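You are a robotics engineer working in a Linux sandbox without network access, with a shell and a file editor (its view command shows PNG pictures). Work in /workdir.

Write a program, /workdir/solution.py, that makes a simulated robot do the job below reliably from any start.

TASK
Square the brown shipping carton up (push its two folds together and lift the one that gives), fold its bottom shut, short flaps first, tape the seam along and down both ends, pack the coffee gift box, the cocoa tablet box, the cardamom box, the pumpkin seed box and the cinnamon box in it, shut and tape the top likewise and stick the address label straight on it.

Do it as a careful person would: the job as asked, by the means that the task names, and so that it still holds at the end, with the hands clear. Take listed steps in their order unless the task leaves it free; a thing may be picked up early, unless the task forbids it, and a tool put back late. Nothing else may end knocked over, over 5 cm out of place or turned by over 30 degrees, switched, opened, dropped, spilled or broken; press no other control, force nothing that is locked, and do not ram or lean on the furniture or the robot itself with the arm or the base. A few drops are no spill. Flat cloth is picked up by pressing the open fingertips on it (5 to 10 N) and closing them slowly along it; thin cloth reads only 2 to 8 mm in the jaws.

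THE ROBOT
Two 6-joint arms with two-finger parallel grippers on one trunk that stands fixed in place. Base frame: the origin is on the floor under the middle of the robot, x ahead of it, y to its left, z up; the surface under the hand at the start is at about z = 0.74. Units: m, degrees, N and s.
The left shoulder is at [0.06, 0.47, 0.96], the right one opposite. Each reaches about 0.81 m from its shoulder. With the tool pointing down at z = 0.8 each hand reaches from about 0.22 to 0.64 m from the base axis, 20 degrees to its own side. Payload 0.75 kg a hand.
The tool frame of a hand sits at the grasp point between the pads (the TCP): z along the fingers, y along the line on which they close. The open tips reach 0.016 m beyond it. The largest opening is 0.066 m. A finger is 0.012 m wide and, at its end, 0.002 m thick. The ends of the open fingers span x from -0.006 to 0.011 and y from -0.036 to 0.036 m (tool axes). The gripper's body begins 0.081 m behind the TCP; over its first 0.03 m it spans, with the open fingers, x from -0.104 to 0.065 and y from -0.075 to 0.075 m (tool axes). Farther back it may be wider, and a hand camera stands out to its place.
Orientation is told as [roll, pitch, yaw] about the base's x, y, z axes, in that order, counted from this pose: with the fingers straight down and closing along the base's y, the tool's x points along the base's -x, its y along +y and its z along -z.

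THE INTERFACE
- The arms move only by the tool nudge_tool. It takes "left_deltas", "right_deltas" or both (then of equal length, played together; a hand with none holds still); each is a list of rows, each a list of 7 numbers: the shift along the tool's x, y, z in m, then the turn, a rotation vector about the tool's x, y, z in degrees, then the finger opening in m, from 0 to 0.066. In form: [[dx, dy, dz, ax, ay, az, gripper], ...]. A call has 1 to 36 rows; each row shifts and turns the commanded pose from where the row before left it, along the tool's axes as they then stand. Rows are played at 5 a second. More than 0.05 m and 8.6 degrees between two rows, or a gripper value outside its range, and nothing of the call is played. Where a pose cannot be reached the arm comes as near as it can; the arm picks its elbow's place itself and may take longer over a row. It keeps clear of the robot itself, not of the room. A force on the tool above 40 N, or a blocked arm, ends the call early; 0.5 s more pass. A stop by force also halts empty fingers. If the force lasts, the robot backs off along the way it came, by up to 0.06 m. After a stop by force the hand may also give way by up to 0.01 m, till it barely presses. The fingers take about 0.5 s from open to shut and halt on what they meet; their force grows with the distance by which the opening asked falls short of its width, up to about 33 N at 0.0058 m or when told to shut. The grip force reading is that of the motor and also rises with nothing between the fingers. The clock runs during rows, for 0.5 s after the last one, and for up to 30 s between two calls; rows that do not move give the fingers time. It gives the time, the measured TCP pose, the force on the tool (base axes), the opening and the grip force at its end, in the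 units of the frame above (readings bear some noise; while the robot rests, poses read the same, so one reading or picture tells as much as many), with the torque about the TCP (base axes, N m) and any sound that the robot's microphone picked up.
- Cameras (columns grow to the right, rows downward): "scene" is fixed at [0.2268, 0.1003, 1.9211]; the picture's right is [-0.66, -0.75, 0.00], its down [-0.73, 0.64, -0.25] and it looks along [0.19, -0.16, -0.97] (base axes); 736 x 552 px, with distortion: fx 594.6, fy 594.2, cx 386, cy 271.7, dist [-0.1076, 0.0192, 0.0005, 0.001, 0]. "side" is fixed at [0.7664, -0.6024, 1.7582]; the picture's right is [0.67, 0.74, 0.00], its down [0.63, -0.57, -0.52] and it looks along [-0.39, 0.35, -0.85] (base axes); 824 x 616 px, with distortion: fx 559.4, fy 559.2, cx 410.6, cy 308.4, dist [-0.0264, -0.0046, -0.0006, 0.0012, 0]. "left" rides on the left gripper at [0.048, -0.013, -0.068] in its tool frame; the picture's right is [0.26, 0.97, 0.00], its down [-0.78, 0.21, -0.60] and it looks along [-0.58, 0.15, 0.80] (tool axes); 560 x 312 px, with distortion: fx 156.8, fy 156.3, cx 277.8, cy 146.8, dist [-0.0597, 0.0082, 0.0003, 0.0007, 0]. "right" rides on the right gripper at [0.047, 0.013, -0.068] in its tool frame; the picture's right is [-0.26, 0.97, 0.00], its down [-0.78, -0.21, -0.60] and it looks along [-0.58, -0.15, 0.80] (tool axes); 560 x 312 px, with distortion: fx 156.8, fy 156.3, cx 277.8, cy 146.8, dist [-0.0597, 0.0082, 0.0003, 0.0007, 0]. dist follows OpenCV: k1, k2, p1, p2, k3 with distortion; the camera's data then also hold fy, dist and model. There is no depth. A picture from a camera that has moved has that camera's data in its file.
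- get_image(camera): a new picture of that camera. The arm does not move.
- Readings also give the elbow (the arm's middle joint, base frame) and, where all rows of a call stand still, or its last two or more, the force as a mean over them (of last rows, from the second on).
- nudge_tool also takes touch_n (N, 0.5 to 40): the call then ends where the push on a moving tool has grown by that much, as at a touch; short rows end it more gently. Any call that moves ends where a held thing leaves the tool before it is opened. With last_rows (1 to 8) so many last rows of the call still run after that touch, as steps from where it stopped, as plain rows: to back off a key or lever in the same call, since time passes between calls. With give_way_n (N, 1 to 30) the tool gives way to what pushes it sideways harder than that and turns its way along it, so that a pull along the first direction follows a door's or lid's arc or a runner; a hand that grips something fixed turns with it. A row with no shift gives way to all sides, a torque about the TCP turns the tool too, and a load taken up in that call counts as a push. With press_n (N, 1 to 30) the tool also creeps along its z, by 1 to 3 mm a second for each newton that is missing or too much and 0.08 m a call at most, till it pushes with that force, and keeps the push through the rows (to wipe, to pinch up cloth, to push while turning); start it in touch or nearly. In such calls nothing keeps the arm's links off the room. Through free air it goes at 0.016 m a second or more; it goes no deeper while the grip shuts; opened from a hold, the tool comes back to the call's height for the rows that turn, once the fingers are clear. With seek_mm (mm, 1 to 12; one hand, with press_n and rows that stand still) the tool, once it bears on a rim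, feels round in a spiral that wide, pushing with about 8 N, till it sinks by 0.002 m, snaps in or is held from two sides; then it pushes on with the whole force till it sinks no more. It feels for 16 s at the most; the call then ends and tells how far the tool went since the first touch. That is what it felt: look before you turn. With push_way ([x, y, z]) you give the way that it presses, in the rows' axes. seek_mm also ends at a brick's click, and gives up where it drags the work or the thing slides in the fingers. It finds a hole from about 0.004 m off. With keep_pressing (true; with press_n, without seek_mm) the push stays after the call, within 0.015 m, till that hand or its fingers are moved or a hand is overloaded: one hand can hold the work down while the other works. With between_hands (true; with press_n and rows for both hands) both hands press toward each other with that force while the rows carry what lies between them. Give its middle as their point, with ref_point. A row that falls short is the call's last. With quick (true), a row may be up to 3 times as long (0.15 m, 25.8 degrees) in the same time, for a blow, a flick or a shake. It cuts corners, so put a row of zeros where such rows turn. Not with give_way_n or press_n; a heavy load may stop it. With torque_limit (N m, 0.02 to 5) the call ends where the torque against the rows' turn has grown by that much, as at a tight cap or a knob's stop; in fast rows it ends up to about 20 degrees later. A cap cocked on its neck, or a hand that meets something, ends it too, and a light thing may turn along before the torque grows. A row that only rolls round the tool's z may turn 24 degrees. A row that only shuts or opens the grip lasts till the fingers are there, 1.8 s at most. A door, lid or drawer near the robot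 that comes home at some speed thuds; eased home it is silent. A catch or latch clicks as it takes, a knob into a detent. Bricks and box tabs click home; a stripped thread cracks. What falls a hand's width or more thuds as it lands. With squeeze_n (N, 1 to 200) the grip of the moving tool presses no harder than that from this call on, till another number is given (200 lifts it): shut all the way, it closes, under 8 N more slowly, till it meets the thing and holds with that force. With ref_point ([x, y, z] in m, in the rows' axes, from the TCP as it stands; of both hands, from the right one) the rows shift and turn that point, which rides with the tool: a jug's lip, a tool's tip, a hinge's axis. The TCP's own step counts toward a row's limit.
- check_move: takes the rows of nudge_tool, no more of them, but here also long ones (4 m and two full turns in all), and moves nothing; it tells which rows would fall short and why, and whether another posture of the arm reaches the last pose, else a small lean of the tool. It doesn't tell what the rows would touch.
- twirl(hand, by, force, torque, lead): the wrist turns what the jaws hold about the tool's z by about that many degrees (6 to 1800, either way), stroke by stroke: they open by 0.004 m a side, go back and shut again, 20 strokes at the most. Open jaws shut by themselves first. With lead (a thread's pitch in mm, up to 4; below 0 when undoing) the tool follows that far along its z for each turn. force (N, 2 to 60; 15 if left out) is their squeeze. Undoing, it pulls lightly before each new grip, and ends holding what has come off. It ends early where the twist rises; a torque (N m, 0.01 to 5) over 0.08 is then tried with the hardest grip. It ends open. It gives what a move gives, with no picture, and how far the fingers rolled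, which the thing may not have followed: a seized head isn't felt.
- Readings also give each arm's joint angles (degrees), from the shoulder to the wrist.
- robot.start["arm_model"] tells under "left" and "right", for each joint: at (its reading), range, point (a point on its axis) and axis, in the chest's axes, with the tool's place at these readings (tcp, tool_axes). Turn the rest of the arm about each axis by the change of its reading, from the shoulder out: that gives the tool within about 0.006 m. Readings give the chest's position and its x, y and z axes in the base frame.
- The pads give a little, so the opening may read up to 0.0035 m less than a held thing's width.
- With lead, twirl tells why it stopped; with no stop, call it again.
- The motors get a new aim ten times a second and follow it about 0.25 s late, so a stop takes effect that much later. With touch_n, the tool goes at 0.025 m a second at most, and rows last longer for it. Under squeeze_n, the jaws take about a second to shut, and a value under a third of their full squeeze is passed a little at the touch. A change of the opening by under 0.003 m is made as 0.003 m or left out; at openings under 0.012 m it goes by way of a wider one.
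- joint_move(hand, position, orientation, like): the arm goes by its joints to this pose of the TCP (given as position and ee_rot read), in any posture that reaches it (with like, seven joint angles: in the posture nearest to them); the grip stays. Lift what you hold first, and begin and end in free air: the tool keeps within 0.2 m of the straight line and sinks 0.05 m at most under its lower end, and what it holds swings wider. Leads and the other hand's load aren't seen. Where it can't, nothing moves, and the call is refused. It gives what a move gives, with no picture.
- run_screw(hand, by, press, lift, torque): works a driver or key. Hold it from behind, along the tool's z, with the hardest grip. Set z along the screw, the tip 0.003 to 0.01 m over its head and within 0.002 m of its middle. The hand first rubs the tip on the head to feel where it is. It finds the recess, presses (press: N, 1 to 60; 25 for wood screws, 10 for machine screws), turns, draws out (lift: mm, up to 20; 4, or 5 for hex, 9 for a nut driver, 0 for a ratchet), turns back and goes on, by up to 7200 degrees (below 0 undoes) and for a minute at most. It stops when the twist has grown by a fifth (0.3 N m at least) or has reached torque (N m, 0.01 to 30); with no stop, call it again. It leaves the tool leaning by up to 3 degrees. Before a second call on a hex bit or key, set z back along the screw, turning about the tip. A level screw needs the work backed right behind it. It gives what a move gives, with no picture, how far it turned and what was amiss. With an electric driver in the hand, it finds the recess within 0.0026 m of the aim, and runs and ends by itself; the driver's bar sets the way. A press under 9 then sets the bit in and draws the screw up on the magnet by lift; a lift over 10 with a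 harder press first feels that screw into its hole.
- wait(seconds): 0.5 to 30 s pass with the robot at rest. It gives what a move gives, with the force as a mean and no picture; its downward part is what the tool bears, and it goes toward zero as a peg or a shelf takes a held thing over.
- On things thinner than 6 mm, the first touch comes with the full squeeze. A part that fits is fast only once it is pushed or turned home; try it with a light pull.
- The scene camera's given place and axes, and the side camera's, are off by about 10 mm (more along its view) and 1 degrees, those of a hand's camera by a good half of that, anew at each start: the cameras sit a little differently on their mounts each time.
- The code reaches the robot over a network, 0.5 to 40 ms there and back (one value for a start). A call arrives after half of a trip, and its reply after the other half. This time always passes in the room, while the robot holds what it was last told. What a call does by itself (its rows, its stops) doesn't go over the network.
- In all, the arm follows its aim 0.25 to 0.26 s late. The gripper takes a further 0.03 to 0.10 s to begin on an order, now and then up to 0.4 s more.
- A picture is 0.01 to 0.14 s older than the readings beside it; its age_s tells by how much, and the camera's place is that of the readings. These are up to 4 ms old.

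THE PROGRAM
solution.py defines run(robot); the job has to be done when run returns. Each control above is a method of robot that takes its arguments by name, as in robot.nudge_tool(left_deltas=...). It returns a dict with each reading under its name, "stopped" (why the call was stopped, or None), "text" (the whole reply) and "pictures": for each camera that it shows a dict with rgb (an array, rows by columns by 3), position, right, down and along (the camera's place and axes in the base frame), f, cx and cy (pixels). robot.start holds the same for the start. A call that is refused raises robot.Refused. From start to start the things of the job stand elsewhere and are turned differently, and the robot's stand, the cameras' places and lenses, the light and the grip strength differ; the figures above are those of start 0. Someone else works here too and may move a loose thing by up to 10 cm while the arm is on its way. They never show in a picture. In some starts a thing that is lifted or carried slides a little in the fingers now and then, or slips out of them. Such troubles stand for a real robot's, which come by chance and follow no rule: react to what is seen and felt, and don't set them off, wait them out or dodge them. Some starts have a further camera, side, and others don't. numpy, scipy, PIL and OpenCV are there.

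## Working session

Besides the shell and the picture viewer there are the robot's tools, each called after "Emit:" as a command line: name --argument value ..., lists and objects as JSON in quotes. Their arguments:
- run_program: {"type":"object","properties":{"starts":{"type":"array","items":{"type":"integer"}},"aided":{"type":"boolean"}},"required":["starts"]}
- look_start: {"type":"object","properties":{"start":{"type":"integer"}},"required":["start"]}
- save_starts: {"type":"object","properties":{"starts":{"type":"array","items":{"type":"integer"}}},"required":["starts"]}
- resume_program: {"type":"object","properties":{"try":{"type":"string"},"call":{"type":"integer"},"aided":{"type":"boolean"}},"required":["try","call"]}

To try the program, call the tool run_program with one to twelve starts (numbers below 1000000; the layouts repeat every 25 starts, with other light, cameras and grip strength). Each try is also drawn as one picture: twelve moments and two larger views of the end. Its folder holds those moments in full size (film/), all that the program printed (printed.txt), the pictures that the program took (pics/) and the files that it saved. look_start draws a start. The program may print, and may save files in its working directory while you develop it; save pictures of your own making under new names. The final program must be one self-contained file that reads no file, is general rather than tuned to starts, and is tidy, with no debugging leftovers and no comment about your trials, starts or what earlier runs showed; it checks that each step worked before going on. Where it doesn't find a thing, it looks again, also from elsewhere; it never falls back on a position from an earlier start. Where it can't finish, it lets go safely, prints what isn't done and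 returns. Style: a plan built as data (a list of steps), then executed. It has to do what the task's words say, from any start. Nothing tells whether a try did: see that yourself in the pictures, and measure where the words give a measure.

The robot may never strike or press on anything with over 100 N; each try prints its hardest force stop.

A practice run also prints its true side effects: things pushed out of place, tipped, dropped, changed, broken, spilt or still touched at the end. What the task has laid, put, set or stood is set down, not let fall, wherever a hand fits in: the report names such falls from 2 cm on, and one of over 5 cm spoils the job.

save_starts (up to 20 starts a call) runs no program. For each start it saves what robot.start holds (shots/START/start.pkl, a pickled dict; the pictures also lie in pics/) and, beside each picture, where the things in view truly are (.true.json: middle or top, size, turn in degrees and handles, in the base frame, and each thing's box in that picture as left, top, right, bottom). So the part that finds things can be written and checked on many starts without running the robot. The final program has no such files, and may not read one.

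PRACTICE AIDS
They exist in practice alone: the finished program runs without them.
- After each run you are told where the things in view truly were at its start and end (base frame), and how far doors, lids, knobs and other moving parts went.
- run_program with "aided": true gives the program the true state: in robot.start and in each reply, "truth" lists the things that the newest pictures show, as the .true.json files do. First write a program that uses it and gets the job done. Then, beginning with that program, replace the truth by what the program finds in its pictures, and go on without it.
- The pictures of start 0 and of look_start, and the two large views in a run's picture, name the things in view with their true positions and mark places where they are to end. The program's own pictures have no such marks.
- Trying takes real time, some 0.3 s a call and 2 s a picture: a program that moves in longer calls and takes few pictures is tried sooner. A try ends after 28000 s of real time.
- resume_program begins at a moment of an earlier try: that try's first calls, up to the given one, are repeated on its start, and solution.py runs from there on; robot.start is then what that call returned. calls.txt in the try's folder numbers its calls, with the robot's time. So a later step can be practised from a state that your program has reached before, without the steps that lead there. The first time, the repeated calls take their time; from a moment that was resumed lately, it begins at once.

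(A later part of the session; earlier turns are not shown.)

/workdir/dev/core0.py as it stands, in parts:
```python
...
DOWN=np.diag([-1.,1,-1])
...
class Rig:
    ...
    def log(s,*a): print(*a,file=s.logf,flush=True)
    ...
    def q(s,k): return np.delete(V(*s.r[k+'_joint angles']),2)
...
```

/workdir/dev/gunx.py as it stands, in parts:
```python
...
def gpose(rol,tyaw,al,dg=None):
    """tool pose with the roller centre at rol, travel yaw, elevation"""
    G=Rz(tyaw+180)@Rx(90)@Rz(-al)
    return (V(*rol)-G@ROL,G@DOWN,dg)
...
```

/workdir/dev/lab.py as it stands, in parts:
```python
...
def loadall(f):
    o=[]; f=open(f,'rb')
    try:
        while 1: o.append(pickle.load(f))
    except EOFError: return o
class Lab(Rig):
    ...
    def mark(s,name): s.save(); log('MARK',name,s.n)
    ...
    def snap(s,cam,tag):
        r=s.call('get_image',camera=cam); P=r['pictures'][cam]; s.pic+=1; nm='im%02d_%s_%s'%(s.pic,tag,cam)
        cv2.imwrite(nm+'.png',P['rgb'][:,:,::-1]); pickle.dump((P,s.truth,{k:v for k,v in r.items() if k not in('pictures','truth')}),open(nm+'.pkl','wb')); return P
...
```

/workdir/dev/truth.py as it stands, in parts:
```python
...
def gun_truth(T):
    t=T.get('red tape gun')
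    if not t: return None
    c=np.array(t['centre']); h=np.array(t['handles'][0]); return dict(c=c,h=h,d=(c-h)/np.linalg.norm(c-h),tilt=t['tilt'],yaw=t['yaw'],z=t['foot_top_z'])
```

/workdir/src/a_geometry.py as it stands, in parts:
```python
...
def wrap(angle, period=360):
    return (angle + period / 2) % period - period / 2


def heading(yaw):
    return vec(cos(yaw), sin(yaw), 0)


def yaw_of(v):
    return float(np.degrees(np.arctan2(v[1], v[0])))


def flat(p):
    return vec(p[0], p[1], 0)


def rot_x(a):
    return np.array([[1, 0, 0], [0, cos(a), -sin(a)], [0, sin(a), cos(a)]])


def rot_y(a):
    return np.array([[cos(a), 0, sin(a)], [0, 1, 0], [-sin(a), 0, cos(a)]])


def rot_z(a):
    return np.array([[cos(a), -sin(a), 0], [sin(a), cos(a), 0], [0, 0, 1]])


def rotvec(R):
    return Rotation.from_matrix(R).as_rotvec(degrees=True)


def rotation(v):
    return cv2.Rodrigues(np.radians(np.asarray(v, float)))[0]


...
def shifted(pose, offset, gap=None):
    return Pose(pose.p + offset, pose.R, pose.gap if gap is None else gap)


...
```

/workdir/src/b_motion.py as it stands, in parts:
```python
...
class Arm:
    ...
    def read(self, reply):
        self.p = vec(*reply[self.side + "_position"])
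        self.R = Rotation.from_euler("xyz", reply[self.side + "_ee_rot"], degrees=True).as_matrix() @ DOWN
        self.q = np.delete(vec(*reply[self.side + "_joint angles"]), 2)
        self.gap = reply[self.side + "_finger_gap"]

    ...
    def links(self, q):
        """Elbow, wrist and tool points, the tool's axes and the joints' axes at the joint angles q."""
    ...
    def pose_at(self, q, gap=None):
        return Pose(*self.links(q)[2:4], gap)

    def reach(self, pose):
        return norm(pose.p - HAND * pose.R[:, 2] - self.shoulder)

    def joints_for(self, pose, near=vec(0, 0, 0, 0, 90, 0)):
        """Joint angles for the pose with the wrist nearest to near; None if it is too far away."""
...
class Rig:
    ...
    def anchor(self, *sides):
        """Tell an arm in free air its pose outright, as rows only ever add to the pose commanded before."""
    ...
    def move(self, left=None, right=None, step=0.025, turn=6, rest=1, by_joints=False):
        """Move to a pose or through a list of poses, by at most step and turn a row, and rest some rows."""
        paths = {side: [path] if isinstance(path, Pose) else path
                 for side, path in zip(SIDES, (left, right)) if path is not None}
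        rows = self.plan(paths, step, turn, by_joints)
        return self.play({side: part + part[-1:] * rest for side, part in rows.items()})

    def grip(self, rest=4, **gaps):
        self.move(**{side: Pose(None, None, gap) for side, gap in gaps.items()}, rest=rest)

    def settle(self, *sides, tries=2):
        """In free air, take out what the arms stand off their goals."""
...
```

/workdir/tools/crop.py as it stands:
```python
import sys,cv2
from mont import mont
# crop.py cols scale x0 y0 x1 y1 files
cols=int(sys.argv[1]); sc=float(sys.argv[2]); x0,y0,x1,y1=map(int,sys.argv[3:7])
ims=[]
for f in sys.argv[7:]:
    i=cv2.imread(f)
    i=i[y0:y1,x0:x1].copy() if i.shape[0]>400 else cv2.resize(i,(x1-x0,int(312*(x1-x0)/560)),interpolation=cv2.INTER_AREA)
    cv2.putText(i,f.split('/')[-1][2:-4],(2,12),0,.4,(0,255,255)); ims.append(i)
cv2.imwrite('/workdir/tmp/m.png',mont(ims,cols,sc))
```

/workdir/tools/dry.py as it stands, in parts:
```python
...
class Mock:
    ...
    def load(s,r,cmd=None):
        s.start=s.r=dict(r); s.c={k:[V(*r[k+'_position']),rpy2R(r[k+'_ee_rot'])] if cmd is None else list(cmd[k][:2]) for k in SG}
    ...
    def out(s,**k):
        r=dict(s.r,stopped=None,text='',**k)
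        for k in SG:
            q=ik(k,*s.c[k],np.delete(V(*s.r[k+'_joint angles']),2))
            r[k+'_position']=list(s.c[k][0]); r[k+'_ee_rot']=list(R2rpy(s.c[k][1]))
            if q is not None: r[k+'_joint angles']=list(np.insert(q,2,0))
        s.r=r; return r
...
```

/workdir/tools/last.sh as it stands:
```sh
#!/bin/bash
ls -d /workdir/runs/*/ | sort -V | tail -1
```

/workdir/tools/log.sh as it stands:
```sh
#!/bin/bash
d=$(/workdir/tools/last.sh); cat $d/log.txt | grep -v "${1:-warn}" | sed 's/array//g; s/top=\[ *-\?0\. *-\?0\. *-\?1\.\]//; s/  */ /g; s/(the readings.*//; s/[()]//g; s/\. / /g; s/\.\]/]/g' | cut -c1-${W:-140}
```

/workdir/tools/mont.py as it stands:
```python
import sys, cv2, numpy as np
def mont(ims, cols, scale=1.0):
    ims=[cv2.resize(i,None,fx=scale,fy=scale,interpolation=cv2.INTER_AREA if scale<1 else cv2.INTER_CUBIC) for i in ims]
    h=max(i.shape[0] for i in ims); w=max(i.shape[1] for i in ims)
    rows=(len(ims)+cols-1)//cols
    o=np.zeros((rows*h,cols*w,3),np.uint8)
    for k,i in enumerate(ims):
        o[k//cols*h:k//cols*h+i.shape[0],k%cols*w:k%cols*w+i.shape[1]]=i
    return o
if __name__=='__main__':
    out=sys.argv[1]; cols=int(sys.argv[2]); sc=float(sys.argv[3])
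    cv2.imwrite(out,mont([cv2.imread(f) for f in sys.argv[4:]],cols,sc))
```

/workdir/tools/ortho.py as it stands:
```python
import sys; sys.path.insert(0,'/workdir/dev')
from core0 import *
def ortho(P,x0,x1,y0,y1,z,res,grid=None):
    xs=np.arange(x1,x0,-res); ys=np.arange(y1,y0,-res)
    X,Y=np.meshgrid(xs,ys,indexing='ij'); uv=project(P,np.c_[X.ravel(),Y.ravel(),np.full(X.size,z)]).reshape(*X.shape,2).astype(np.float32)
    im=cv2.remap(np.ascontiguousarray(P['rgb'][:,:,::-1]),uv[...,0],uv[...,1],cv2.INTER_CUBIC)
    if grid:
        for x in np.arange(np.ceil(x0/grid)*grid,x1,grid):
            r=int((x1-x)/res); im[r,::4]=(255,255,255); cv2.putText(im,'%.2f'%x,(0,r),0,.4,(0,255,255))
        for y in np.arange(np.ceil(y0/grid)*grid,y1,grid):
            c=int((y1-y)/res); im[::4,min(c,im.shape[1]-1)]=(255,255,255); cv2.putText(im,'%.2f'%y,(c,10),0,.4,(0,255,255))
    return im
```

Emit:
resume_program --try "044_start0" --call 147 --aided true

```text
start 0: the program ran to its end; ended at 301 s after 36 calls; force stops 1, the hardest at 40 N; side effects: enc gun is still touched; picture: runs/049_start0/film.png
truly, at the start (base frame, m): coffee gift box middle [0.403, 0.417, 0.76], turned -174.0 degrees; brown shipping carton inside top [0.425, -0.035, 0.828], turned -90.0 degrees; cocoa tablet box middle [0.345, 0.258, 0.758], turned -48.0 degrees; cardamom box middle [0.481, 0.371, 0.755], turned 174.0 degrees; pumpkin seed box middle [0.378, -0.599, 0.756], turned -132.0 degrees; cinnamon box middle [0.569, -0.592, 0.754], turned 11.0 degrees; address label middle [0.58, 0.21, 0.815], turned -90.0 degrees; brown shipping carton back bottom flap middle [0.376, -0.205, 0.752], turned to 0.0 degrees (shut 90.0, open 0.0); brown shipping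 carton left bottom flap middle [0.38, 0.0, 0.749], turned to 0.0 degrees (shut 90.0, open 0.0); brown shipping carton right bottom flap middle [0.38, -0.24, 0.745], turned to -0.0 degrees (shut 90.0, open 0.0); brown shipping carton back wall middle [0.47, -0.205, 0.752], turned to 178.0 degrees (shut 90.0, open 0.0); brown shipping carton right wall middle [0.47, -0.24, 0.745], turned to 2.0 degrees (shut 90.0, open 0.0); brown shipping carton front bottom flap middle [0.376, -0.035, 0.742], turned to 0.0 degrees (shut 90.0, open 0.0); brown shipping carton left wall middle [0.47, 0.0, 0.749], turned to 2.0 degrees (shut 90.0, open 0.0); brown shipping carton back top flap middle [0.564, -0.205, 0.752], turned to 0.0 degrees (shut 90.0, open 0.0); brown shipping carton right top flap middle [0.56, -0.24, 0.745], turned to -0.0 degrees (shut 90.0, open 0.0)
truly, at the end (base frame, m): brown shipping carton middle [0.411, -0.117, 0.876], turned -30.0 degrees; coffee gift box middle [0.403, 0.417, 0.76], turned -174.0 degrees; cocoa tablet box middle [0.345, 0.258, 0.758], turned -48.0 degrees; cardamom box middle [0.481, 0.371, 0.755], turned 174.0 degrees; pumpkin seed box middle [0.378, -0.599, 0.756], turned -132.0 degrees; cinnamon box middle [0.569, -0.592, 0.754], turned 11.0 degrees; address label middle [0.58, 0.21, 0.815], turned -90.0 degrees; brown shipping carton back bottom flap middle [0.487, -0.001, 0.953], turned to 53.4 degrees (shut 90.0, open 0.0); red tape gun middle [0.263, -0.07, 1.165], turned -19.0 degrees; brown shipping carton front bottom flap middle [0.427, -0.09, 0.956], turned to 47.4 degrees (shut 90.0, open 0.0); brown shipping carton left bottom flap middle [0.389, -0.005, 0.92], turned to 93.7 degrees (shut 90.0, open 0.0); brown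 shipping carton right bottom flap middle [0.526, -0.082, 0.92], turned to 93.7 degrees (shut 90.0, open 0.0); brown shipping carton back wall middle [0.504, 0.029, 0.876], turned to 92.3 degrees (shut 90.0, open 0.0); brown shipping carton left wall middle [0.352, 0.018, 0.876], turned to 87.7 degrees (shut 90.0, open 0.0); brown shipping carton right wall middle [0.563, -0.105, 0.876], turned to 87.7 degrees (shut 90.0, open 0.0); brown shipping carton front top flap middle [0.411, -0.116, 0.783], turned to 0.9 degrees (shut 90.0, open 0.0)
truly, parts that move: brown shipping carton back bottom flap turns from 90 (shut) to 0 (open) degrees: 0 at the start, 0 to 90.4 on the way, 53.4 at the end; brown shipping carton left bottom flap turns from 90 (shut) to 0 (open) degrees: 0 at the start, 0 to 94.7 on the way, 93.7 at the end; brown shipping carton right bottom flap turns from 90 (shut) to 0 (open) degrees: -0 at the start, -0 to 93.8 on the way, 93.7 at the end; brown shipping carton back wall turns from 90 (shut) to 0 (open) degrees: 178 at the start, 87.9 to 178 on the way, 92.3 at the end; brown shipping carton right wall turns from 90 (shut) to 0 (open) degrees: 2 at the start, 2 to 91.9 on the way, 87.7 at the end; brown shipping carton front bottom flap turns from 90 (shut) to 0 (open) degrees: 0 at the start, 0 to 90.4 on the way, 47.4 at the end; brown shipping carton left wall turns from 90 (shut) to 0 (open) degrees: 2 at the start, 2 to 92.1 on the way, 87.7 at the end; brown shipping carton back top flap turns from 90 (shut) to 0 (open) degrees: 0 at the start, 0 to 0 on the way, 0 at the end
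```

```bash
cd /workdir; W=170 tools/log.sh; python tools/crop.py 3 1.3 330 60 640 400 runs/049_start0/im0[2-4]*side.png
```

```text
STOP 150 stopped in row 4 right hand: the force on the tool passed its limit at 40 N the reading
 150 nom [-155 885] 85 true [-142 -5 835] al 91 tilt 88 lag [0 0 0]
off [-13 5 50]
 151 nom [-135 885] 85 true [-143 7 934] al 87 tilt 91 lag [-3 0 -1]
 152 nom [-120 885] 85 true [-139 8 938] al 85 tilt 91 lag [-5 -3 3]
 153 nom [-120 905] 78 true [-127 9 956] al 81 tilt 92 lag [-1 0 1]
 154 nom [-120 920] 66 true [-126 10 971] al 68 tilt 91 lag [-1 1 3]
 155 nom [-116 928] 55 true [-124 11 978] al 58 tilt 91 lag [-2 1 3]
 156 nom [-108 929] 48 true [-114 12 978] al 51 tilt 91 lag [0 1 4]
 157 nom [-90 929] 45 true [-96 11 978] al 48 tilt 91 lag [0 2 4]
 158 nom [-60 929] 45 true [-67 12 979] al 48 tilt 91 lag [-1 1 5]
MARK top 158
MARK side 163
 164 nom [-20 929] 42 true [-32 -19 985] al 44 tilt 85 lag [-6 -1 7]
 165 nom [ 40 929] 38 true [ 34 -18 984] al 40 tilt 86 lag [1 3 7]
 166 nom [100 929] 32 true [ 92 -17 982] al 35 tilt 87 lag [1 3 5]
MARK end 166
 167 nom [120 933] 32 true [112 -19 986] al 34 tilt 86 lag [1 4 5]
 168 nom [129 933] 32 true [121 -17 987] al 34 tilt 86 lag [2 3 5]
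 169 nom [132 928] 32 true [123 -18 983] al 34 tilt 87 lag [2 3 7]
 170 nom [128 920] 32 true [118 -18 975] al 34 tilt 87 lag [1 3 7]
 171 nom [124 905] 32 true [113 -20 961] al 34 tilt 86 lag [0 3 7]
 172 nom [124 885] 32 true [112 -19 943] al 34 tilt 87 lag [0 2 9]
MARK down 172
cut 174 nom [124 885] 38 true [114 -19 938] al 40 tilt 86 lag [1 2 4]
cut 175 nom [124 885] 44 true [115 -21 938] al 46 tilt 85 lag [0 2 2]
cut 176 nom [124 885] 50 true [115 -20 941] al 51 tilt 84 lag [2 2 5]
cut 177 nom [124 885] 56 true [116 -19 942] al 58 tilt 84 lag [1 2 5]
cut 178 nom [124 885] 62 true [118 -18 942] al 64 tilt 83 lag [2 3 5]
 179 nom [160 885] 60 true [153 -17 944] al 62 tilt 84 lag [2 3 7]
 180 nom [160 970] 60 true [ 153 -20 1023] al 61 tilt 83 lag [3 1 3]
```

View /workdir/tmp/m.png

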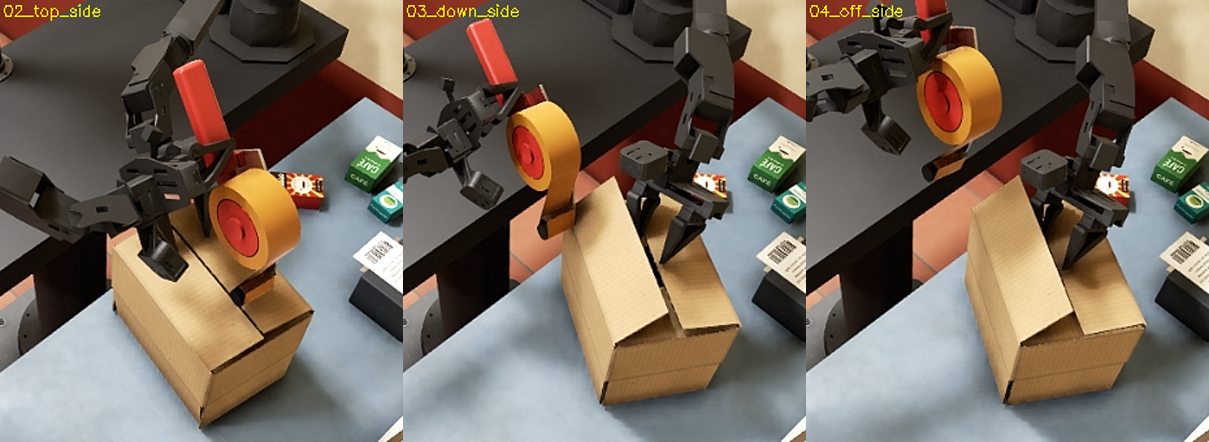

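```bash
cd /workdir; python - <<'E'
exec(open('/workdir/dev/lab.py').read())
D=loadall('runs/044_start0/data.pkl')[-1:]+loadall('runs/049_start0/data.pkl')[:3]
for st,r in D:
    s=st['arms']['right']['sent'] if 'arms' in st else st['right']
    print(r['n'],r['time_s'],r['right_position'],r['right_joint angles'],r['right_contact_force'],'sent',s[0].round(3),r['stopped'], st['arms']['right']['trim'].round(1) if 'arms' in st else '')
E
sed -n '147,151p' runs/049_start0/calls.txt | cut -c1-420
```

```text
147 234.5 [0.6263, -0.1185, 1.0812] [16.3, 45.4, 0.0, 53.3, 93.9, 63.4, 80.6] [-18.3, -5.4, -4.9] sent [ 0.624 -0.116  1.094] None 
149 235.3 [0.6262, -0.1186, 1.0812] [16.3, 45.4, 0.0, 53.3, 93.9, 63.4, 80.6] [1.8, 1.9, -2.7] sent [ 0.623 -0.12   1.102] None [0. 0. 0. 0. 0. 0.]
150 236.8 [0.6119, -0.1273, 1.0182] [15.9, 44.5, 0.0, 65.4, 96.5, 63.8, 67.8] [-6.3, -1.5, -2.1] sent [ 0.612 -0.127  1.018] stopped in row 4 (right hand): the force on the tool passed its limit at 40 N (the readings are from after the stop); the commanded pose is now the measured one [0. 0. 0. 0. 0. 0.]
151 242.8 [0.6014, -0.1229, 1.1209] [16.7, 36.9, 0.0, 61.3, 94.2, 62.3, 76.1] [-1.4, -1.1, -10.3] sent [ 0.592 -0.123  1.152] None [0. 0. 0. 0. 0. 0.]
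147 234.5 s nudge_tool
148 234.5 s get_image
149 235.3 s joint_move
150 236.8 s nudge_tool
151 242.8 s nudge_tool
```

```bash
cd /workdir; cat > tmp/j3.py <<'E'
exec(open('/workdir/dev/lab.py').read())
for run in('047_start0','047_start7'):
  D=pickle.load(open('/workdir/runs/%s/joints.pkl'%run,'rb'))
  for k in SIDES[:1]:
    a=Arm(k); d=[x for x in D if x[0]==k and (np.abs(x[2]-x[1])[:3]>1.5).all()]
    for mode in('full','pos','damp.02','damp.05'):
        A=[];b=[]
        for x in d:
            e,w,p,R,ax=a.links(x[3]); hub=np.array([a.shoulder,a.shoulder,e,w,w,w]); Jv=np.cross(ax,p-hub); J=np.c_[Jv,ax]; S=np.sign(x[2]-x[1])
            if mode=='full': M=np.linalg.inv(J)[:3]
            elif mode=='pos': M=np.linalg.pinv(Jv)
            else: l=float(mode[4:]); M=(np.linalg.inv(J.T@J+l*l*np.eye(6))@J.T)[:3]
            A.append(np.c_[M*S,M[:,1:3]*np.cross(ax,p-hub)[1:3,2]]); b.append(x[6])
        A=np.vstack(A); b=np.concatenate(b); c=np.linalg.lstsq(A,b,rcond=None)[0]
        print(run,k,mode,len(d),c.round(2),'res %.1f of %.1f'%(np.std(A@c-b),np.std(b)))
E
python tmp/j3.py
```

```text
047_start0 left full 37 [-0.2  -1.23 -0.89 -0.02 -0.33 -0.08 -1.19 -0.71] res 2.4 of 5.4
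047_start0 left pos 37 [-0.31 -1.63 -2.26 -0.11  0.   -0.   -0.6  -0.25] res 2.8 of 5.4
047_start0 left damp.02 37 [-0.2  -1.27 -0.93 -0.02 -0.34 -0.07 -1.19 -0.72] res 2.4 of 5.4
047_start0 left damp.05 37 [-0.21 -1.44 -1.13 -0.02 -0.35 -0.06 -1.17 -0.75] res 2.2 of 5.4
047_start7 left full 37 [-0.22 -1.48 -1.24 -0.13 -0.36  0.01 -0.91 -0.47] res 1.5 of 6.5
047_start7 left pos 37 [-0.29 -1.73 -2.92  0.15 -0.26  0.   -0.76 -0.49] res 3.1 of 6.5
047_start7 left damp.02 37 [-0.22 -1.51 -1.3  -0.13 -0.36  0.01 -0.91 -0.49] res 1.4 of 6.5
047_start7 left damp.05 37 [-0.22 -1.67 -1.57 -0.13 -0.36  0.02 -0.96 -0.59] res 1.3 of 6.5
```

```bash
cd /workdir; cat > solution.py <<'E'
exec(open('/workdir/dev/gunlab.py').read())
def run(robot):
    g=Lab(robot,'044_start0',147); g.anchor('right'); a=g.right; P=a.goal
    F=lambda:vec(*g.lastr['right_contact_force']).round(0)
    for d in(.01*Z,-.01*Z,-.01*X,.01*X):
        for step in(.003,.01):
            g.move(right=shifted(P,d),step=step); log(mm(d),step,F(),mm(a.lag),a.q.round(0)); g.move(right=P,step=step); log('     back',F(),mm(a.lag))
    P=shifted(P,.1*Z-.02*X); g.move(right=P,step=.005)
    for step in(.005,.01,.02,.03):
        g.move(right=shifted(P,-.06*X),step=step); log(step,F(),mm(a.lag),a.q.round(0)); g.move(right=P,step=step); log('     back',F(),mm(a.lag),a.q.round(0))
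E
python tools/dry.py
```

```text
dry ok
```

Emit:
resume_program --try "044_start0" --call 147 --aided true

```text
start 0: the program ran to its end; ended at 278 s after 26 calls; force stops 2, the hardest at 40 N; side effects: enc gun is still touched; picture: runs/050_start0/film.png
truly, at the start (base frame, m): coffee gift box middle [0.403, 0.417, 0.76], turned -174.0 degrees; brown shipping carton inside top [0.425, -0.035, 0.828], turned -90.0 degrees; cocoa tablet box middle [0.345, 0.258, 0.758], turned -48.0 degrees; cardamom box middle [0.481, 0.371, 0.755], turned 174.0 degrees; pumpkin seed box middle [0.378, -0.599, 0.756], turned -132.0 degrees; cinnamon box middle [0.569, -0.592, 0.754], turned 11.0 degrees; address label middle [0.58, 0.21, 0.815], turned -90.0 degrees; brown shipping carton back bottom flap middle [0.376, -0.205, 0.752], turned to 0.0 degrees (shut 90.0, open 0.0); brown shipping carton left bottom flap middle [0.38, 0.0, 0.749], turned to 0.0 degrees (shut 90.0, open 0.0); brown shipping carton right bottom flap middle [0.38, -0.24, 0.745], turned to -0.0 degrees (shut 90.0, open 0.0); brown shipping carton back wall middle [0.47, -0.205, 0.752], turned to 178.0 degrees (shut 90.0, open 0.0); brown shipping carton right wall middle [0.47, -0.24, 0.745], turned to 2.0 degrees (shut 90.0, open 0.0); brown shipping carton front bottom flap middle [0.376, -0.035, 0.742], turned to 0.0 degrees (shut 90.0, open 0.0); brown shipping carton left wall middle [0.47, 0.0, 0.749], turned to 2.0 degrees (shut 90.0, open 0.0); brown shipping carton back top flap middle [0.564, -0.205, 0.752], turned to 0.0 degrees (shut 90.0, open 0.0); brown shipping carton right top flap middle [0.56, -0.24, 0.745], turned to -0.0 degrees (shut 90.0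, open 0.0)
truly, at the end (base frame, m): brown shipping carton middle [0.426, -0.18, 0.876], turned -11.0 degrees; coffee gift box middle [0.403, 0.417, 0.76], turned -174.0 degrees; brown shipping carton inside top [0.443, -0.095, 0.921], turned -11.0 degrees; cocoa tablet box middle [0.345, 0.258, 0.758], turned -48.0 degrees; cardamom box middle [0.481, 0.371, 0.755], turned 174.0 degrees; pumpkin seed box middle [0.378, -0.599, 0.756], turned -132.0 degrees; cinnamon box middle [0.569, -0.592, 0.754], turned 11.0 degrees; address label middle [0.58, 0.21, 0.815], turned -90.0 degrees; brown shipping carton left bottom flap middle [0.363, -0.078, 0.921], turned to 93.2 degrees (shut 90.0, open 0.0); brown shipping carton back bottom flap middle [0.446, -0.051, 0.927], turned to 90.3 degrees (shut 90.0, open 0.0); red tape gun middle [0.619, -0.123, 1.141], turned 119.0 degrees; brown shipping carton front bottom flap middle [0.434, -0.138, 0.927], turned to 90.1 degrees (shut 90.0, open 0.0); brown shipping carton left wall middle [0.321, -0.07, 0.876], turned to 92.0 degrees (shut 90.0, open 0.0); brown shipping carton back wall middle [0.454, -0.009, 0.876], turned to 88.0 degrees (shut 90.0, open 0.0); brown shipping carton right bottom flap middle [0.517, -0.112, 0.92], turned to 93.8 degrees (shut 90.0, open 0.0); brown shipping carton left top flap middle [0.32, -0.07, 0.787], turned to -1.1 degrees (shut 90.0, open 0.0)
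truly, parts that move: brown shipping carton back bottom flap turns from 90 (shut) to 0 (open) degrees: 0 at the start, 0 to 90.3 on the way, 90.3 at the end; brown shipping carton left bottom flap turns from 90 (shut) to 0 (open) degrees: 0 at the start, 0 to 93.2 on the way, 93.2 at the end; brown shipping carton right bottom flap turns from 90 (shut) to 0 (open) degrees: -0 at the start, -0 to 93.8 on the way, 93.8 at the end; brown shipping carton back wall turns from 90 (shut) to 0 (open) degrees: 178 at the start, 87.9 to 178 on the way, 88 at the end; brown shipping carton right wall turns from 90 (shut) to 0 (open) degrees: 2 at the start, 2 to 2 on the way, 2 at the end; brown shipping carton front bottom flap turns from 90 (shut) to 0 (open) degrees: 0 at the start, 0 to 90.4 on the way, 90.1 at the end; brown shipping carton left wall turns from 90 (shut) to 0 (open) degrees: 2 at the start, 2 to 92.1 on the way, 92 at the end; brown shipping carton back top flap turns from 90 (shut) to 0 (open) degrees: 0 at the start, 0 to 0 on the way, 0 at the end
```

```bash
cd /workdir; W=170 tools/log.sh
```

```text
[ 0 0 10] 0.003 [-8 -2 -8] [ 0 0 -9] [16 45 53 93 63 83]
 back [ 1 0 -1] [ 0 0 -7]
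[ 0 0 10] 0.01 [-10 -3 -9] [ 1 1 -8] [16 45 52 92 63 83]
 back [ 5 1 -0] [ 0 0 -8]
[ 0 0 -10] 0.003 [3 2 1] [ 0 0 -6] [16 46 55 94 63 79]
 back [-9 -2 -7] [ 1 0 -11]
[ 0 0 -10] 0.01 [4 1 0] [ 0 0 -7] [16 46 55 94 63 79]
 back [ -6 -2 -10] [ 1 0 -15]
[-10 0 0] 0.003 [23 5 -6] [ 3 0 -21] [16 44 58 95 63 77]
 back [-21 -5 -5] [ 1 0 -8]
[-10 0 0] 0.01 [22 5 -5] [ 4 0 -19] [16 44 58 94 63 78]
 back [-20 -5 -5] [ 1 0 -8]
[10 0 0] 0.003 [-22 -5 -6] [ 0 -1 -8] [16 48 49 92 63 83]
 back [23 6 -5] [ 2 1 -20]
[10 0 0] 0.01 [-22 -6 -6] [ 0 0 -7] [16 48 49 92 64 84]
 back [ 20 5 -10] [ 4 2 -38]
STOP 165 stopped in row 9 right hand: the arm was blocked; the commanded pose is now the measured
SND 166 rip rip
0.005 [17 6 -2] [-2 -2 2] [19 24 71 92 61 85]
 back [-21 -6 -10] [-4 -3 10] [17 37 48 87 62 96]
0.01 [18 5 -2] [-1 -2 1] [19 24 72 93 61 84]
 back [-21 -6 -10] [-4 -5 11] [17 37 48 87 63 96]
STOP 170 stopped in row 4 right hand: the force on the tool passed its limit at 40 N the reading
SND 170 rip
0.02 [-16 -5 -8] [0 0 0] [18 32 66 91 61 86]
 back [-22 -6 -10] [ 0 -1 10] [17 38 45 87 63 97]
STOP 172 stopped in row 3 right hand: the force on the tool passed its limit at 40 N the reading
SND 172 rip
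0.03 [-11 -4 -4] [0 0 0] [18 35 62 91 61 89]
SND 173 snap
 back [-21 -6 -10] [-3 -2 13] [17 38 45 86 63 96]
```

```bash
cd /workdir; python - <<'E'
exec(open('/workdir/dev/lab.py').read())
D=loadall('runs/050_start0/data.pkl'); a=Arm('right')
for st,r in D[8:20]:
    s=st['arms']['right']; q=np.delete(vec(*r['right_joint angles']),2); qs=a.joints_for(Pose(*s['sent']),q); T={t['name']:t for t in r['truth']}; G=gun_truth(T)
    print(r['n'],r['time_s'],r['right_position'],'q-qs',(q-qs).round(1),r['right_contact_force'],G and (G['h'],G['tilt'],G['z']),r['right_finger_gap'])
E
```

```text
156 245.7 [0.6268, -0.1185, 1.0657] q-qs [-0.   3.2  1.5 -0.6 -0.  -0.2] [-5.6, -1.7, -9.9] (array([ 0.629, -0.12 ,  1.11 ]), 90, [0.858, 1.173]) 0.0217
157 247.2 [0.6191, -0.119, 1.0603] q-qs [-0.3  3.9  0.2 -0.9  0.1 -0.9] [22.7, 5.4, -5.5] (array([ 0.621, -0.121,  1.105]), 90, [0.854, 1.168]) 0.0217
158 248.8 [0.627, -0.1184, 1.0727] q-qs [ 0.1  1.4  0.8 -0.7 -0.2  0.2] [-21.4, -5.1, -5.3] (array([ 0.629, -0.121,  1.117]), 90, [0.866, 1.18]) 0.0217
159 249.9 [0.6198, -0.1191, 1.062] q-qs [-0.3  3.9 -0.1 -1.1 -0.  -0.4] [22.4, 5.3, -5.2] (array([ 0.622, -0.121,  1.106]), 90, [0.855, 1.169]) 0.0217
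160 251.0 [0.627, -0.1186, 1.0729] q-qs [ 0.1  1.2  1.1 -0.7 -0.3  0.1] [-19.7, -4.8, -5.3] (array([ 0.629, -0.121,  1.117]), 90, [0.866, 1.18]) 0.0217
161 252.6 [0.6362, -0.1199, 1.0736] q-qs [ 0.1  0.7  1.7 -0.7 -0.4 -0.2] [-21.9, -5.4, -6.2] (array([ 0.638, -0.122,  1.118]), 90, [0.866, 1.181]) 0.0217
162 254.1 [0.6276, -0.1176, 1.0608] q-qs [-0.1  3.8  0.4 -0.9 -0.1  0.1] [23.0, 5.6, -4.9] (array([ 0.63 , -0.12 ,  1.105]), 90, [0.852, 1.169]) 0.0217
163 255.2 [0.6361, -0.1191, 1.0741] q-qs [ 0.1  1.1  1.  -0.9 -0.2  0.2] [-21.5, -5.5, -5.6] (array([ 0.639, -0.121,  1.118]), 90, [0.867, 1.181]) 0.0217
164 256.4 [0.6301, -0.1166, 1.0431] q-qs [-0.1  5.5  0.4 -0.8  0.   0.1] [20.0, 5.3, -9.6] (array([ 0.634, -0.118,  1.087]), 89, [0.833, 1.152]) 0.0217
165 258.6 [0.6313, -0.1163, 1.0445] q-qs [-0.   0.1 -0.2  0.   0.  -0.1] [7.2, 3.1, -1.5] (array([ 0.636, -0.117,  1.089]), 88, [0.833, 1.155]) 0.0217
166 265.9 [0.5446, -0.1203, 1.1829] q-qs [-0.3  1.9  0.2 -0.2  0.5  0.1] [16.8, 5.8, -1.8] (array([ 0.546, -0.125,  1.224]), 93, [0.972, 1.288]) 0.0217
167 269.0 [0.602, -0.122, 1.1917] q-qs [ 0.  -0.9  2.   0.1 -0.4 -0.5] [-21.0, -5.7, -9.7] (array([ 0.603, -0.126,  1.232]), 93, [0.981, 1.295]) 0.0217
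```

View /workdir/runs/050_start0/film.png

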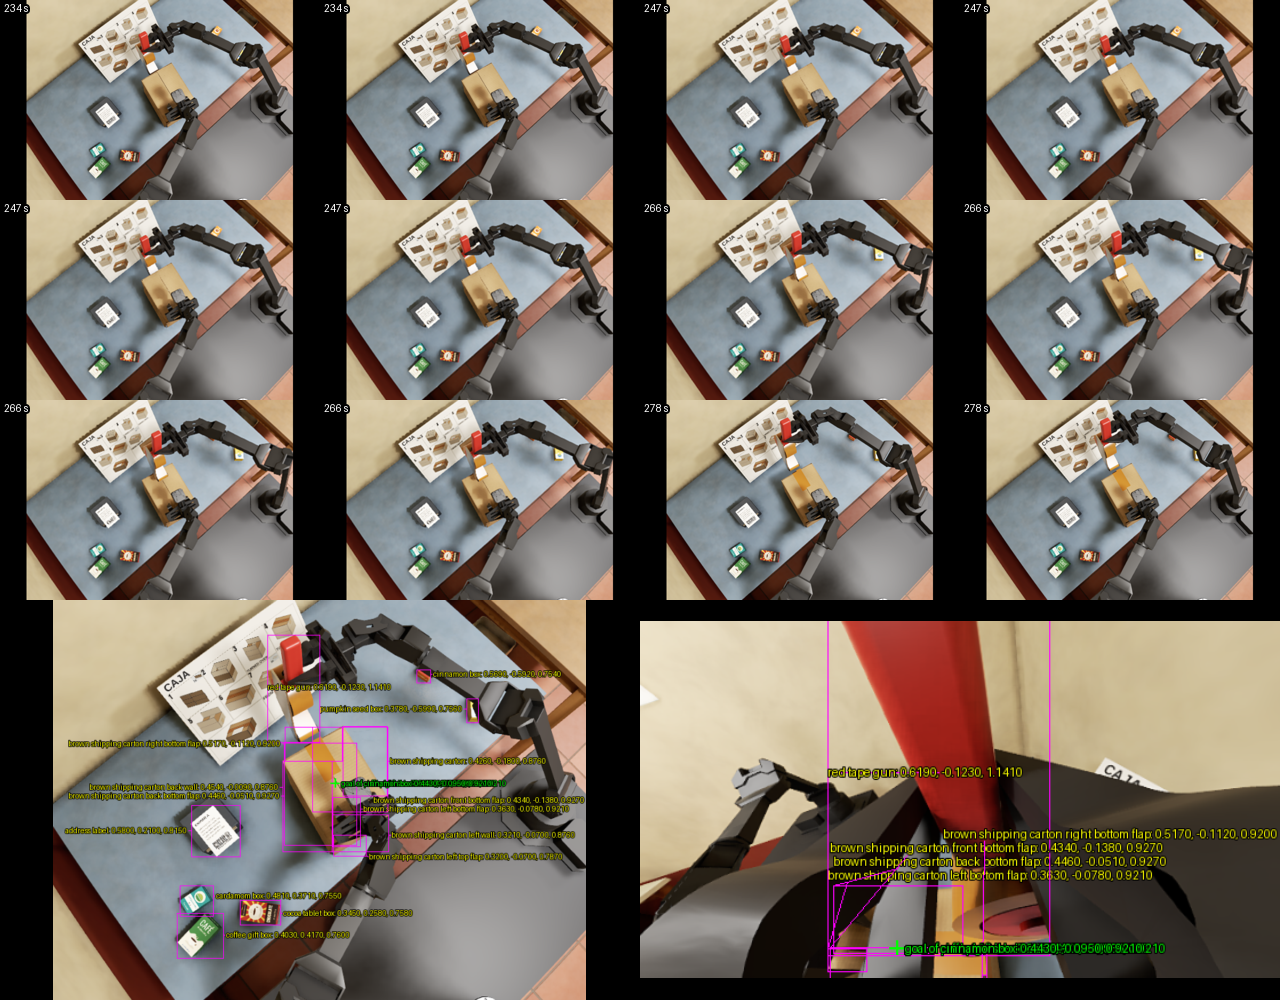

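```bash
cd /workdir; cat > tmp/k3.py <<'E'
exec(open('/workdir/dev/lab.py').read())
A=Arm('right')
def gp(rol,ty,al,beta,flip=0):
    G=rot_z(ty+180)@rot_x(90)@rot_z(-al); return Pose(rol-G@vec(.185,-.028,0),G@rot_y(-beta)@DOWN@rot_z(flip))
def path(top): return [(-.155,top-.045,85),(-.12,top-.045,85),(-.12,top-.01,66),(-.108,top,48),(-.05,top,45),(.03,top,40),(.1,top,32),(.132,top,32),(.124,top-.045,32),(.124,top-.045,55),(.15,top-.04,55)]
def run(c,ty,beta,top,alt,flip=0,pr=0):
    q=None; Q=[]; Rr=[]
    P=np.array(path(top)); P=np.vstack([np.linspace(a,b,2,endpoint=False) for a,b in zip(P,P[1:])]+[P[-1:]])
    for a,z,al in P:
        T=gp(c+a*heading(ty)+z*Z,ty,al,beta,flip); n=A.joints_for(T)
        if n is None: return None
        m=vec(*n[:3],wrap(n[3]+180),-n[4],wrap(n[5]+180))
        if q is None: q=n if (n[4]>0)!=alt else m
        else: q=min((q+wrap(x-q) for x in(n,m)),key=lambda x:np.abs(x-q).sum())
        Q.append(q); Rr.append(A.reach(T))
    Q=np.array(Q)
    if pr: print(Q[::2].round(0))
    return min((Q-JOINT_MIN).min(),(JOINT_MAX-Q).min()),np.abs(Q[:,4]).min(),max(Rr),min(Rr)
if __name__=='__main__':
  for flip in(0,180):
   for alt in (0,1):
    for beta in (-35,-20,0,20,35):
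      o=[]
      for ty in range(0,360,10):
        ys=[]
        for y in(-.2,-.15,-.1,-.05,0,.05):
          good=1
          for x,top in((.44,.929),(.41,.847),(.44,.847),(.41,.929)):
            r=run(vec(x,y,0),ty,beta,top,alt,flip)
            if not r or r[0]<6 or r[1]<12 or r[2]>.535 or r[3]<.17: good=0; break
          if good: ys.append(int(y*100))
        if ys: o.append('%d:%d..%d'%(ty,ys[0],ys[-1]))
      if o: print('flip',flip,'alt',alt,'beta',beta,*o)
E
python tmp/k3.py
```

```text
flip 0 alt 0 beta -35 150:-20..-10 160:-20..-10
flip 0 alt 0 beta -20 90:-20..-20 100:-15..-15 160:-20..-10 170:-15..-15
flip 180 alt 1 beta -35 130:-5..0 140:-5..5 150:-5..0
flip 180 alt 1 beta -20 110:-20..-10 120:-20..-5 130:-20..0 140:-20..5 150:-20..5 160:-15..0
flip 180 alt 1 beta 0 100:-20..-20 110:-20..-15 120:-20..-10 130:-20..-5 140:-20..0 150:-20..5 160:-20..0 170:-15..-15
flip 180 alt 1 beta 20 150:-20..-15 160:-20..-10
```

```bash
cd /workdir; python - <<'E'
s=open('dev/gunlab.py').read()
s=s.replace("def gpose(rol,ty,al,beta=0):\n    G=rot_z(ty+180)@rot_x(90)@rot_z(-al); return Pose(rol-G@ROL,G@rot_y(-beta)@DOWN,0)",
"GRIP=DOWN@rot_z(180)\ndef gpose(rol,ty,al):\n    G=rot_z(ty+180)@rot_x(90)@rot_z(-al); return Pose(rol-G@ROL,G@GRIP,0)")
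s+='''
def pickgun(g,h=vec(.387,-.453,.769),yaw=5):
    a=g.right; p=h+.045*heading(yaw); y=min(yaw,yaw_of(p-a.shoulder)-10); M=rot_z(y); R=M@GRIP
    g.move(right=Pose(flat(p)+.86*Z,R,.055),by_joints=True); g.anchor('right'); g.move(right=Pose(flat(p)+.80*Z)); g.settle('right')
    g.move(right=Pose(flat(p)+.767*Z),step=.008); g.settle('right'); g.grip(right=0); rep(g,'shut')
    c=p+M@vec(.19,-.035,-.029); p0=a.goal.p; w=rotvec(rot_x(90)@rot_z(-40))
    for u,dz,yw in((.15,.004,0),(.3,.006,-4),(.45,.008,-8),(.6,.008,-8),(.7,.012,-8),(.8,.04,-8),(1,.1,-8)):
        Q=rot_z(yw)@M@rotation(w*u)@M.T; g.move(right=Pose(c+Q@(p0-c)+dz*Z,Q@R),step=.012,turn=4,rest=0); rep(g,'roll')
    g.settle('right'); log('trim',a.trim.round(1))
    hang=lambda q1,q2,q3:a.pose_at(vec(q1,q2,q3,0,90-q2-q3,0))
    g.move(right=[gpose(vec(.48,-.40,1.0),165,75),hang(20,0,65)],step=.02,turn=5); rep(g,'high')
    g.move(right=hang(20,0,118),step=.015,turn=5); rep(g,'low'); g.settle('right'); log('trim',a.trim.round(1))
def rep(g,tag):
    t=gun_truth(g.truth); a=g.right
    if t and not g.dry:
        d=(a.R@GRIP.T).T@t['d']; log(tag,g.n,'tilt',t['tilt'],'in %.1f be %.1f'%(np.degrees(np.arcsin(d[1]))-10.2,np.degrees(np.arctan2(d[2],d[0]))),'gap',a.gap,'lag',mm(a.lag),a.q.round(0))
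    else: log('DRY',tag,a.q.round(0))
'''
open('dev/gunlab.py','w').write(s)
E
cat > solution.py <<'E'
exec(open('/workdir/dev/gunlab.py').read())
def run(robot):
    g=Lab(robot,'042_start0',135); g.anchor('right'); g.move(right=Pose(vec(.36,-.3,1.05),DOWN),by_joints=True); g.snap('side','a'); T=Tape(g)
    pickgun(g); g.mark('gun')
    g.move(right=gpose(T.c-.18*T.t+.93*Z,T.psi,85),step=.015); rep(g,'near'); g.settle('right'); log('trim',g.right.trim.round(1)); g.mark('near'); g.snap('side','near')
E
N=20 python tools/dry.py
```

```text
DRY shut [   3.   26.  116.   -0.   38. -170.]
[(4, 'run'), (34, 'pickgun'), (193, 'move'), (167, 'plan')] Trouble('the right arm cannot follow the way to [ 0.44 -0.44  0.8 ]')
```

```bash
cd /workdir; cat > tmp/k4.py <<'E'
exec(open('/workdir/dev/gunlab.py').read())
a=Arm('right')
for hy in(-.45,-.25):
 for y in(5,-7):
  for AL in(40,15):
    p0=vec(.432,hy,.767); M=rot_z(y); R=M@DOWN; c=p0+M@vec(.19,-.035,-.029); w=rotvec(rot_x(90)@rot_z(-AL)); o=[]
    for u,dz in((0,0),(.15,.004),(.3,.006),(.45,.008),(.6,.008),(.8,.04),(1,.1)):
        Q=M@rotation(w*u)@M.T; q=a.joints_for(Pose(c+Q@(p0-c)+dz*Z,Q@R)); o.append('%d/%d/%d'%tuple(q[3:]))
    print(hy,y,AL,*o)
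E
python tmp/k4.py
```

```text
-0.45 5 40 0/38/-1 15/51/-13 26/65/-18 35/78/-18 43/90/-17 55/106/-8 73/117/7
-0.45 5 15 0/38/-1 17/46/-20 29/57/-31 38/70/-38 44/81/-42 52/99/-40 64/115/-33
-0.45 -7 40 0/38/10 17/48/-3 30/59/-11 40/71/-14 48/82/-15 60/97/-9 75/109/2
-0.45 -7 15 0/38/10 19/43/-10 34/51/-25 44/62/-35 51/74/-41 58/91/-42 68/107/-38
-0.25 5 40 0/45/25 17/50/12 33/57/3 46/65/-2 57/73/-6 70/86/-5 84/97/2
-0.25 5 15 0/45/25 18/44/7 37/48/-10 52/55/-24 62/65/-34 72/80/-39 81/96/-38
-0.25 -7 40 0/45/37 18/46/23 36/49/10 51/56/0 64/64/-7 77/77/-9 89/90/-4
-0.25 -7 15 0/45/37 19/40/19 41/40/-3 60/46/-23 73/56/-37 82/73/-45 89/90/-45
```

```bash
cd /workdir; sed -i 's/for AL in(40,15)/for AL in(60,75,90)/; s/for y in(5,-7)/for y in((5,) if hy>-.3 else (-7,))/; s/for hy in(-.45,-.25)/for hy in(-.45,-.33,-.25)/' tmp/k4.py; python tmp/k4.py; python - <<'E'
import sys,pickle,cv2,json; sys.path.insert(0,'/workdir/dev'); sys.path.insert(0,'/workdir/tools')
from ortho import *
o=[]
for s in range(25):
    S=pickle.load(open('/workdir/shots/%d/start.pkl'%s,'rb')); 
    ims=[ortho(S['pictures'][c],.2,.8,-.75,.65,.76,.0057) for c in('scene',)]
    i=ims[0]; cv2.putText(i,str(s),(2,12),0,.45,(0,0,255),1); o.append(i)
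cv2.imwrite('/workdir/tmp/m.png',np.vstack([np.hstack(o[k*5:k*5+5]) for k in range(5)]))
E
```

```text
-0.45 -7 60 0/38/10 16/52/1 27/66/0 37/79/1 47/90/5 63/103/18 81/110/36
-0.45 -7 75 0/38/10 15/55/5 26/71/6 36/85/12 48/97/21 66/108/40 86/109/64Traceback (most recent call last):
  File "/workdir/tmp/k4.py", line 8, in <module>
    Q=M@rotation(w*u)@M.T; q=a.joints_for(Pose(c+Q@(p0-c)+dz*Z,Q@R)); o.append('%d/%d/%d'%tuple(q[3:]))
                                                                                                ~^^^^
TypeError: 'NoneType' object is not subscriptable
```

View /workdir/tmp/m.png

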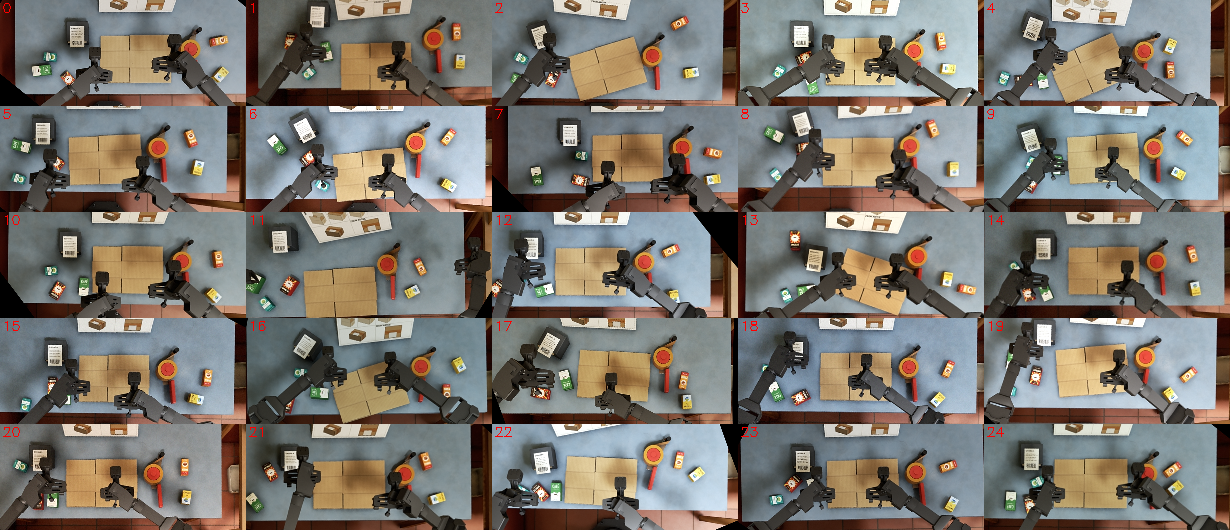

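```bash
cd /workdir; cat > tmp/k4.py <<'E'
exec(open('/workdir/dev/gunlab.py').read())
a=Arm('right'); C=vec(.193,-.036,-.029)
for hx,hy in((.432,-.455),(.48,-.455),(.43,-.33),(.38,-.2),(.48,-.25)):
    p0=vec(hx,hy,.769); y=min(5,yaw_of(p0-a.shoulder)-10); c=p0+rot_z(y)@C; o=[]
    for pit,ro in((0,0),(12,0),(25,10),(36,28),(44,50),(48,70),(50,90)):
        G=rot_z(y)@rot_y(pit)@rot_x(ro); P=Pose(c-G@C-.19*(1-cos(pit))*heading(y),G@DOWN); q=a.joints_for(P); o.append('%d/%d/%d(%.2f)'%(*q[3:],a.reach(P)))
    print(hx,hy,round(y),*o)
E
python tmp/k4.py
```

```text
0.432 -0.455 -8 0/38/10(0.37) 2/61/7(0.42) 11/83/1(0.47) 25/100/0(0.50) 41/108/2(0.51) 55/108/2(0.48) 68/107/-2(0.45)
0.48 -0.455 -8 0/44/9(0.42) 2/67/8(0.47) 11/90/3(0.52) 26/107/5(0.55) 45/113/10(0.55) 59/110/9(0.52) 73/106/4(0.48)
0.43 -0.33 5 0/41/15(0.40) 3/63/12(0.44) 13/85/6(0.49) 28/100/5(0.51) 45/105/6(0.51) 59/104/4(0.48) 73/103/-2(0.44)
0.38 -0.2 5 0/44/35(0.42) 6/64/28(0.46) 19/81/20(0.49) 36/90/15(0.49) 54/91/10(0.47) 70/90/1(0.43) 86/91/-10(0.37)
0.48 -0.25 5 0/52/22(0.47) 4/74/19(0.52) 16/95/15(0.56) 33/107/18(0.58) 52/106/19(0.56) 67/100/14(0.52) 82/97/4(0.48)
```

```bash
cd /workdir; python - <<'E'
s=open('dev/gunlab.py').read()
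a=s.index("    c=p+M@vec(.19"); b=s.index("    g.settle('right'); log('trim'")
s=s[:a]+'''    for P in rollup(a,a.goal.p,y): g.move(right=P,step=.012,turn=4,rest=0); rep(g,'roll')
    g.move(right=shifted(a.goal,.07*Z)); rep(g,'up')
'''+s[b:]
s+='''
def rollup(a,p0,y):
    C=vec(.193,-.036,-.029); c=p0+rot_z(y)@C; out=[]; pit=0
    for ro,least in((0,12),(6,24),(16,34),(30,42),(45,48),(60,52),(75,56),(90,60)):
        for pit in np.arange(max(pit,least),90,1.):
            G=rot_z(y)@rot_y(pit)@rot_x(ro); P=Pose(c-G@C-(.19*(1-cos(pit))+(p0[0]-.40)*min(1,ro/30))*heading(y),G@GRIP,0)
            q=a.joints_for(P,vec(0,0,0,45,90,-170))
            if -173<q[5]<0: break
        out.append(P)
    return out
'''
s=s.replace("yaw_of(p-a.shoulder)-10)","yaw_of(p-a.shoulder)-11)")
open('dev/gunlab.py','w').write(s)
E
N=20 python tools/dry.py
```

```text
DRY shut [   3.   26.  116.   -0.   38. -169.]
DRY roll [   2.   27.  103.    2.   61. -172.]
DRY roll [  -3.   39.   73.   10.  108. -173.]
DRY roll [  -7.   38.   74.   18.  111. -173.]
DRY roll [ -13.   36.   79.   28.  112. -173.]
DRY roll [ -20.   38.   82.   39.  112. -172.]
DRY roll [ -26.   38.   88.   49.  111. -172.]
DRY roll [ -31.   36.   95.   58.  109. -173.]
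DRY roll [ -36.   36.  105.   68.  107. -172.]
DRY up [ -36.   26.  104.   71.  111. -162.]
DRY high [20.  0. 64. -0. 25.  0.]
DRY low [ 20.   0. 118.  -0. -29.   0.]
DRY near [ 18.  11. 103. -54. -38.  42.]
dry ok
```

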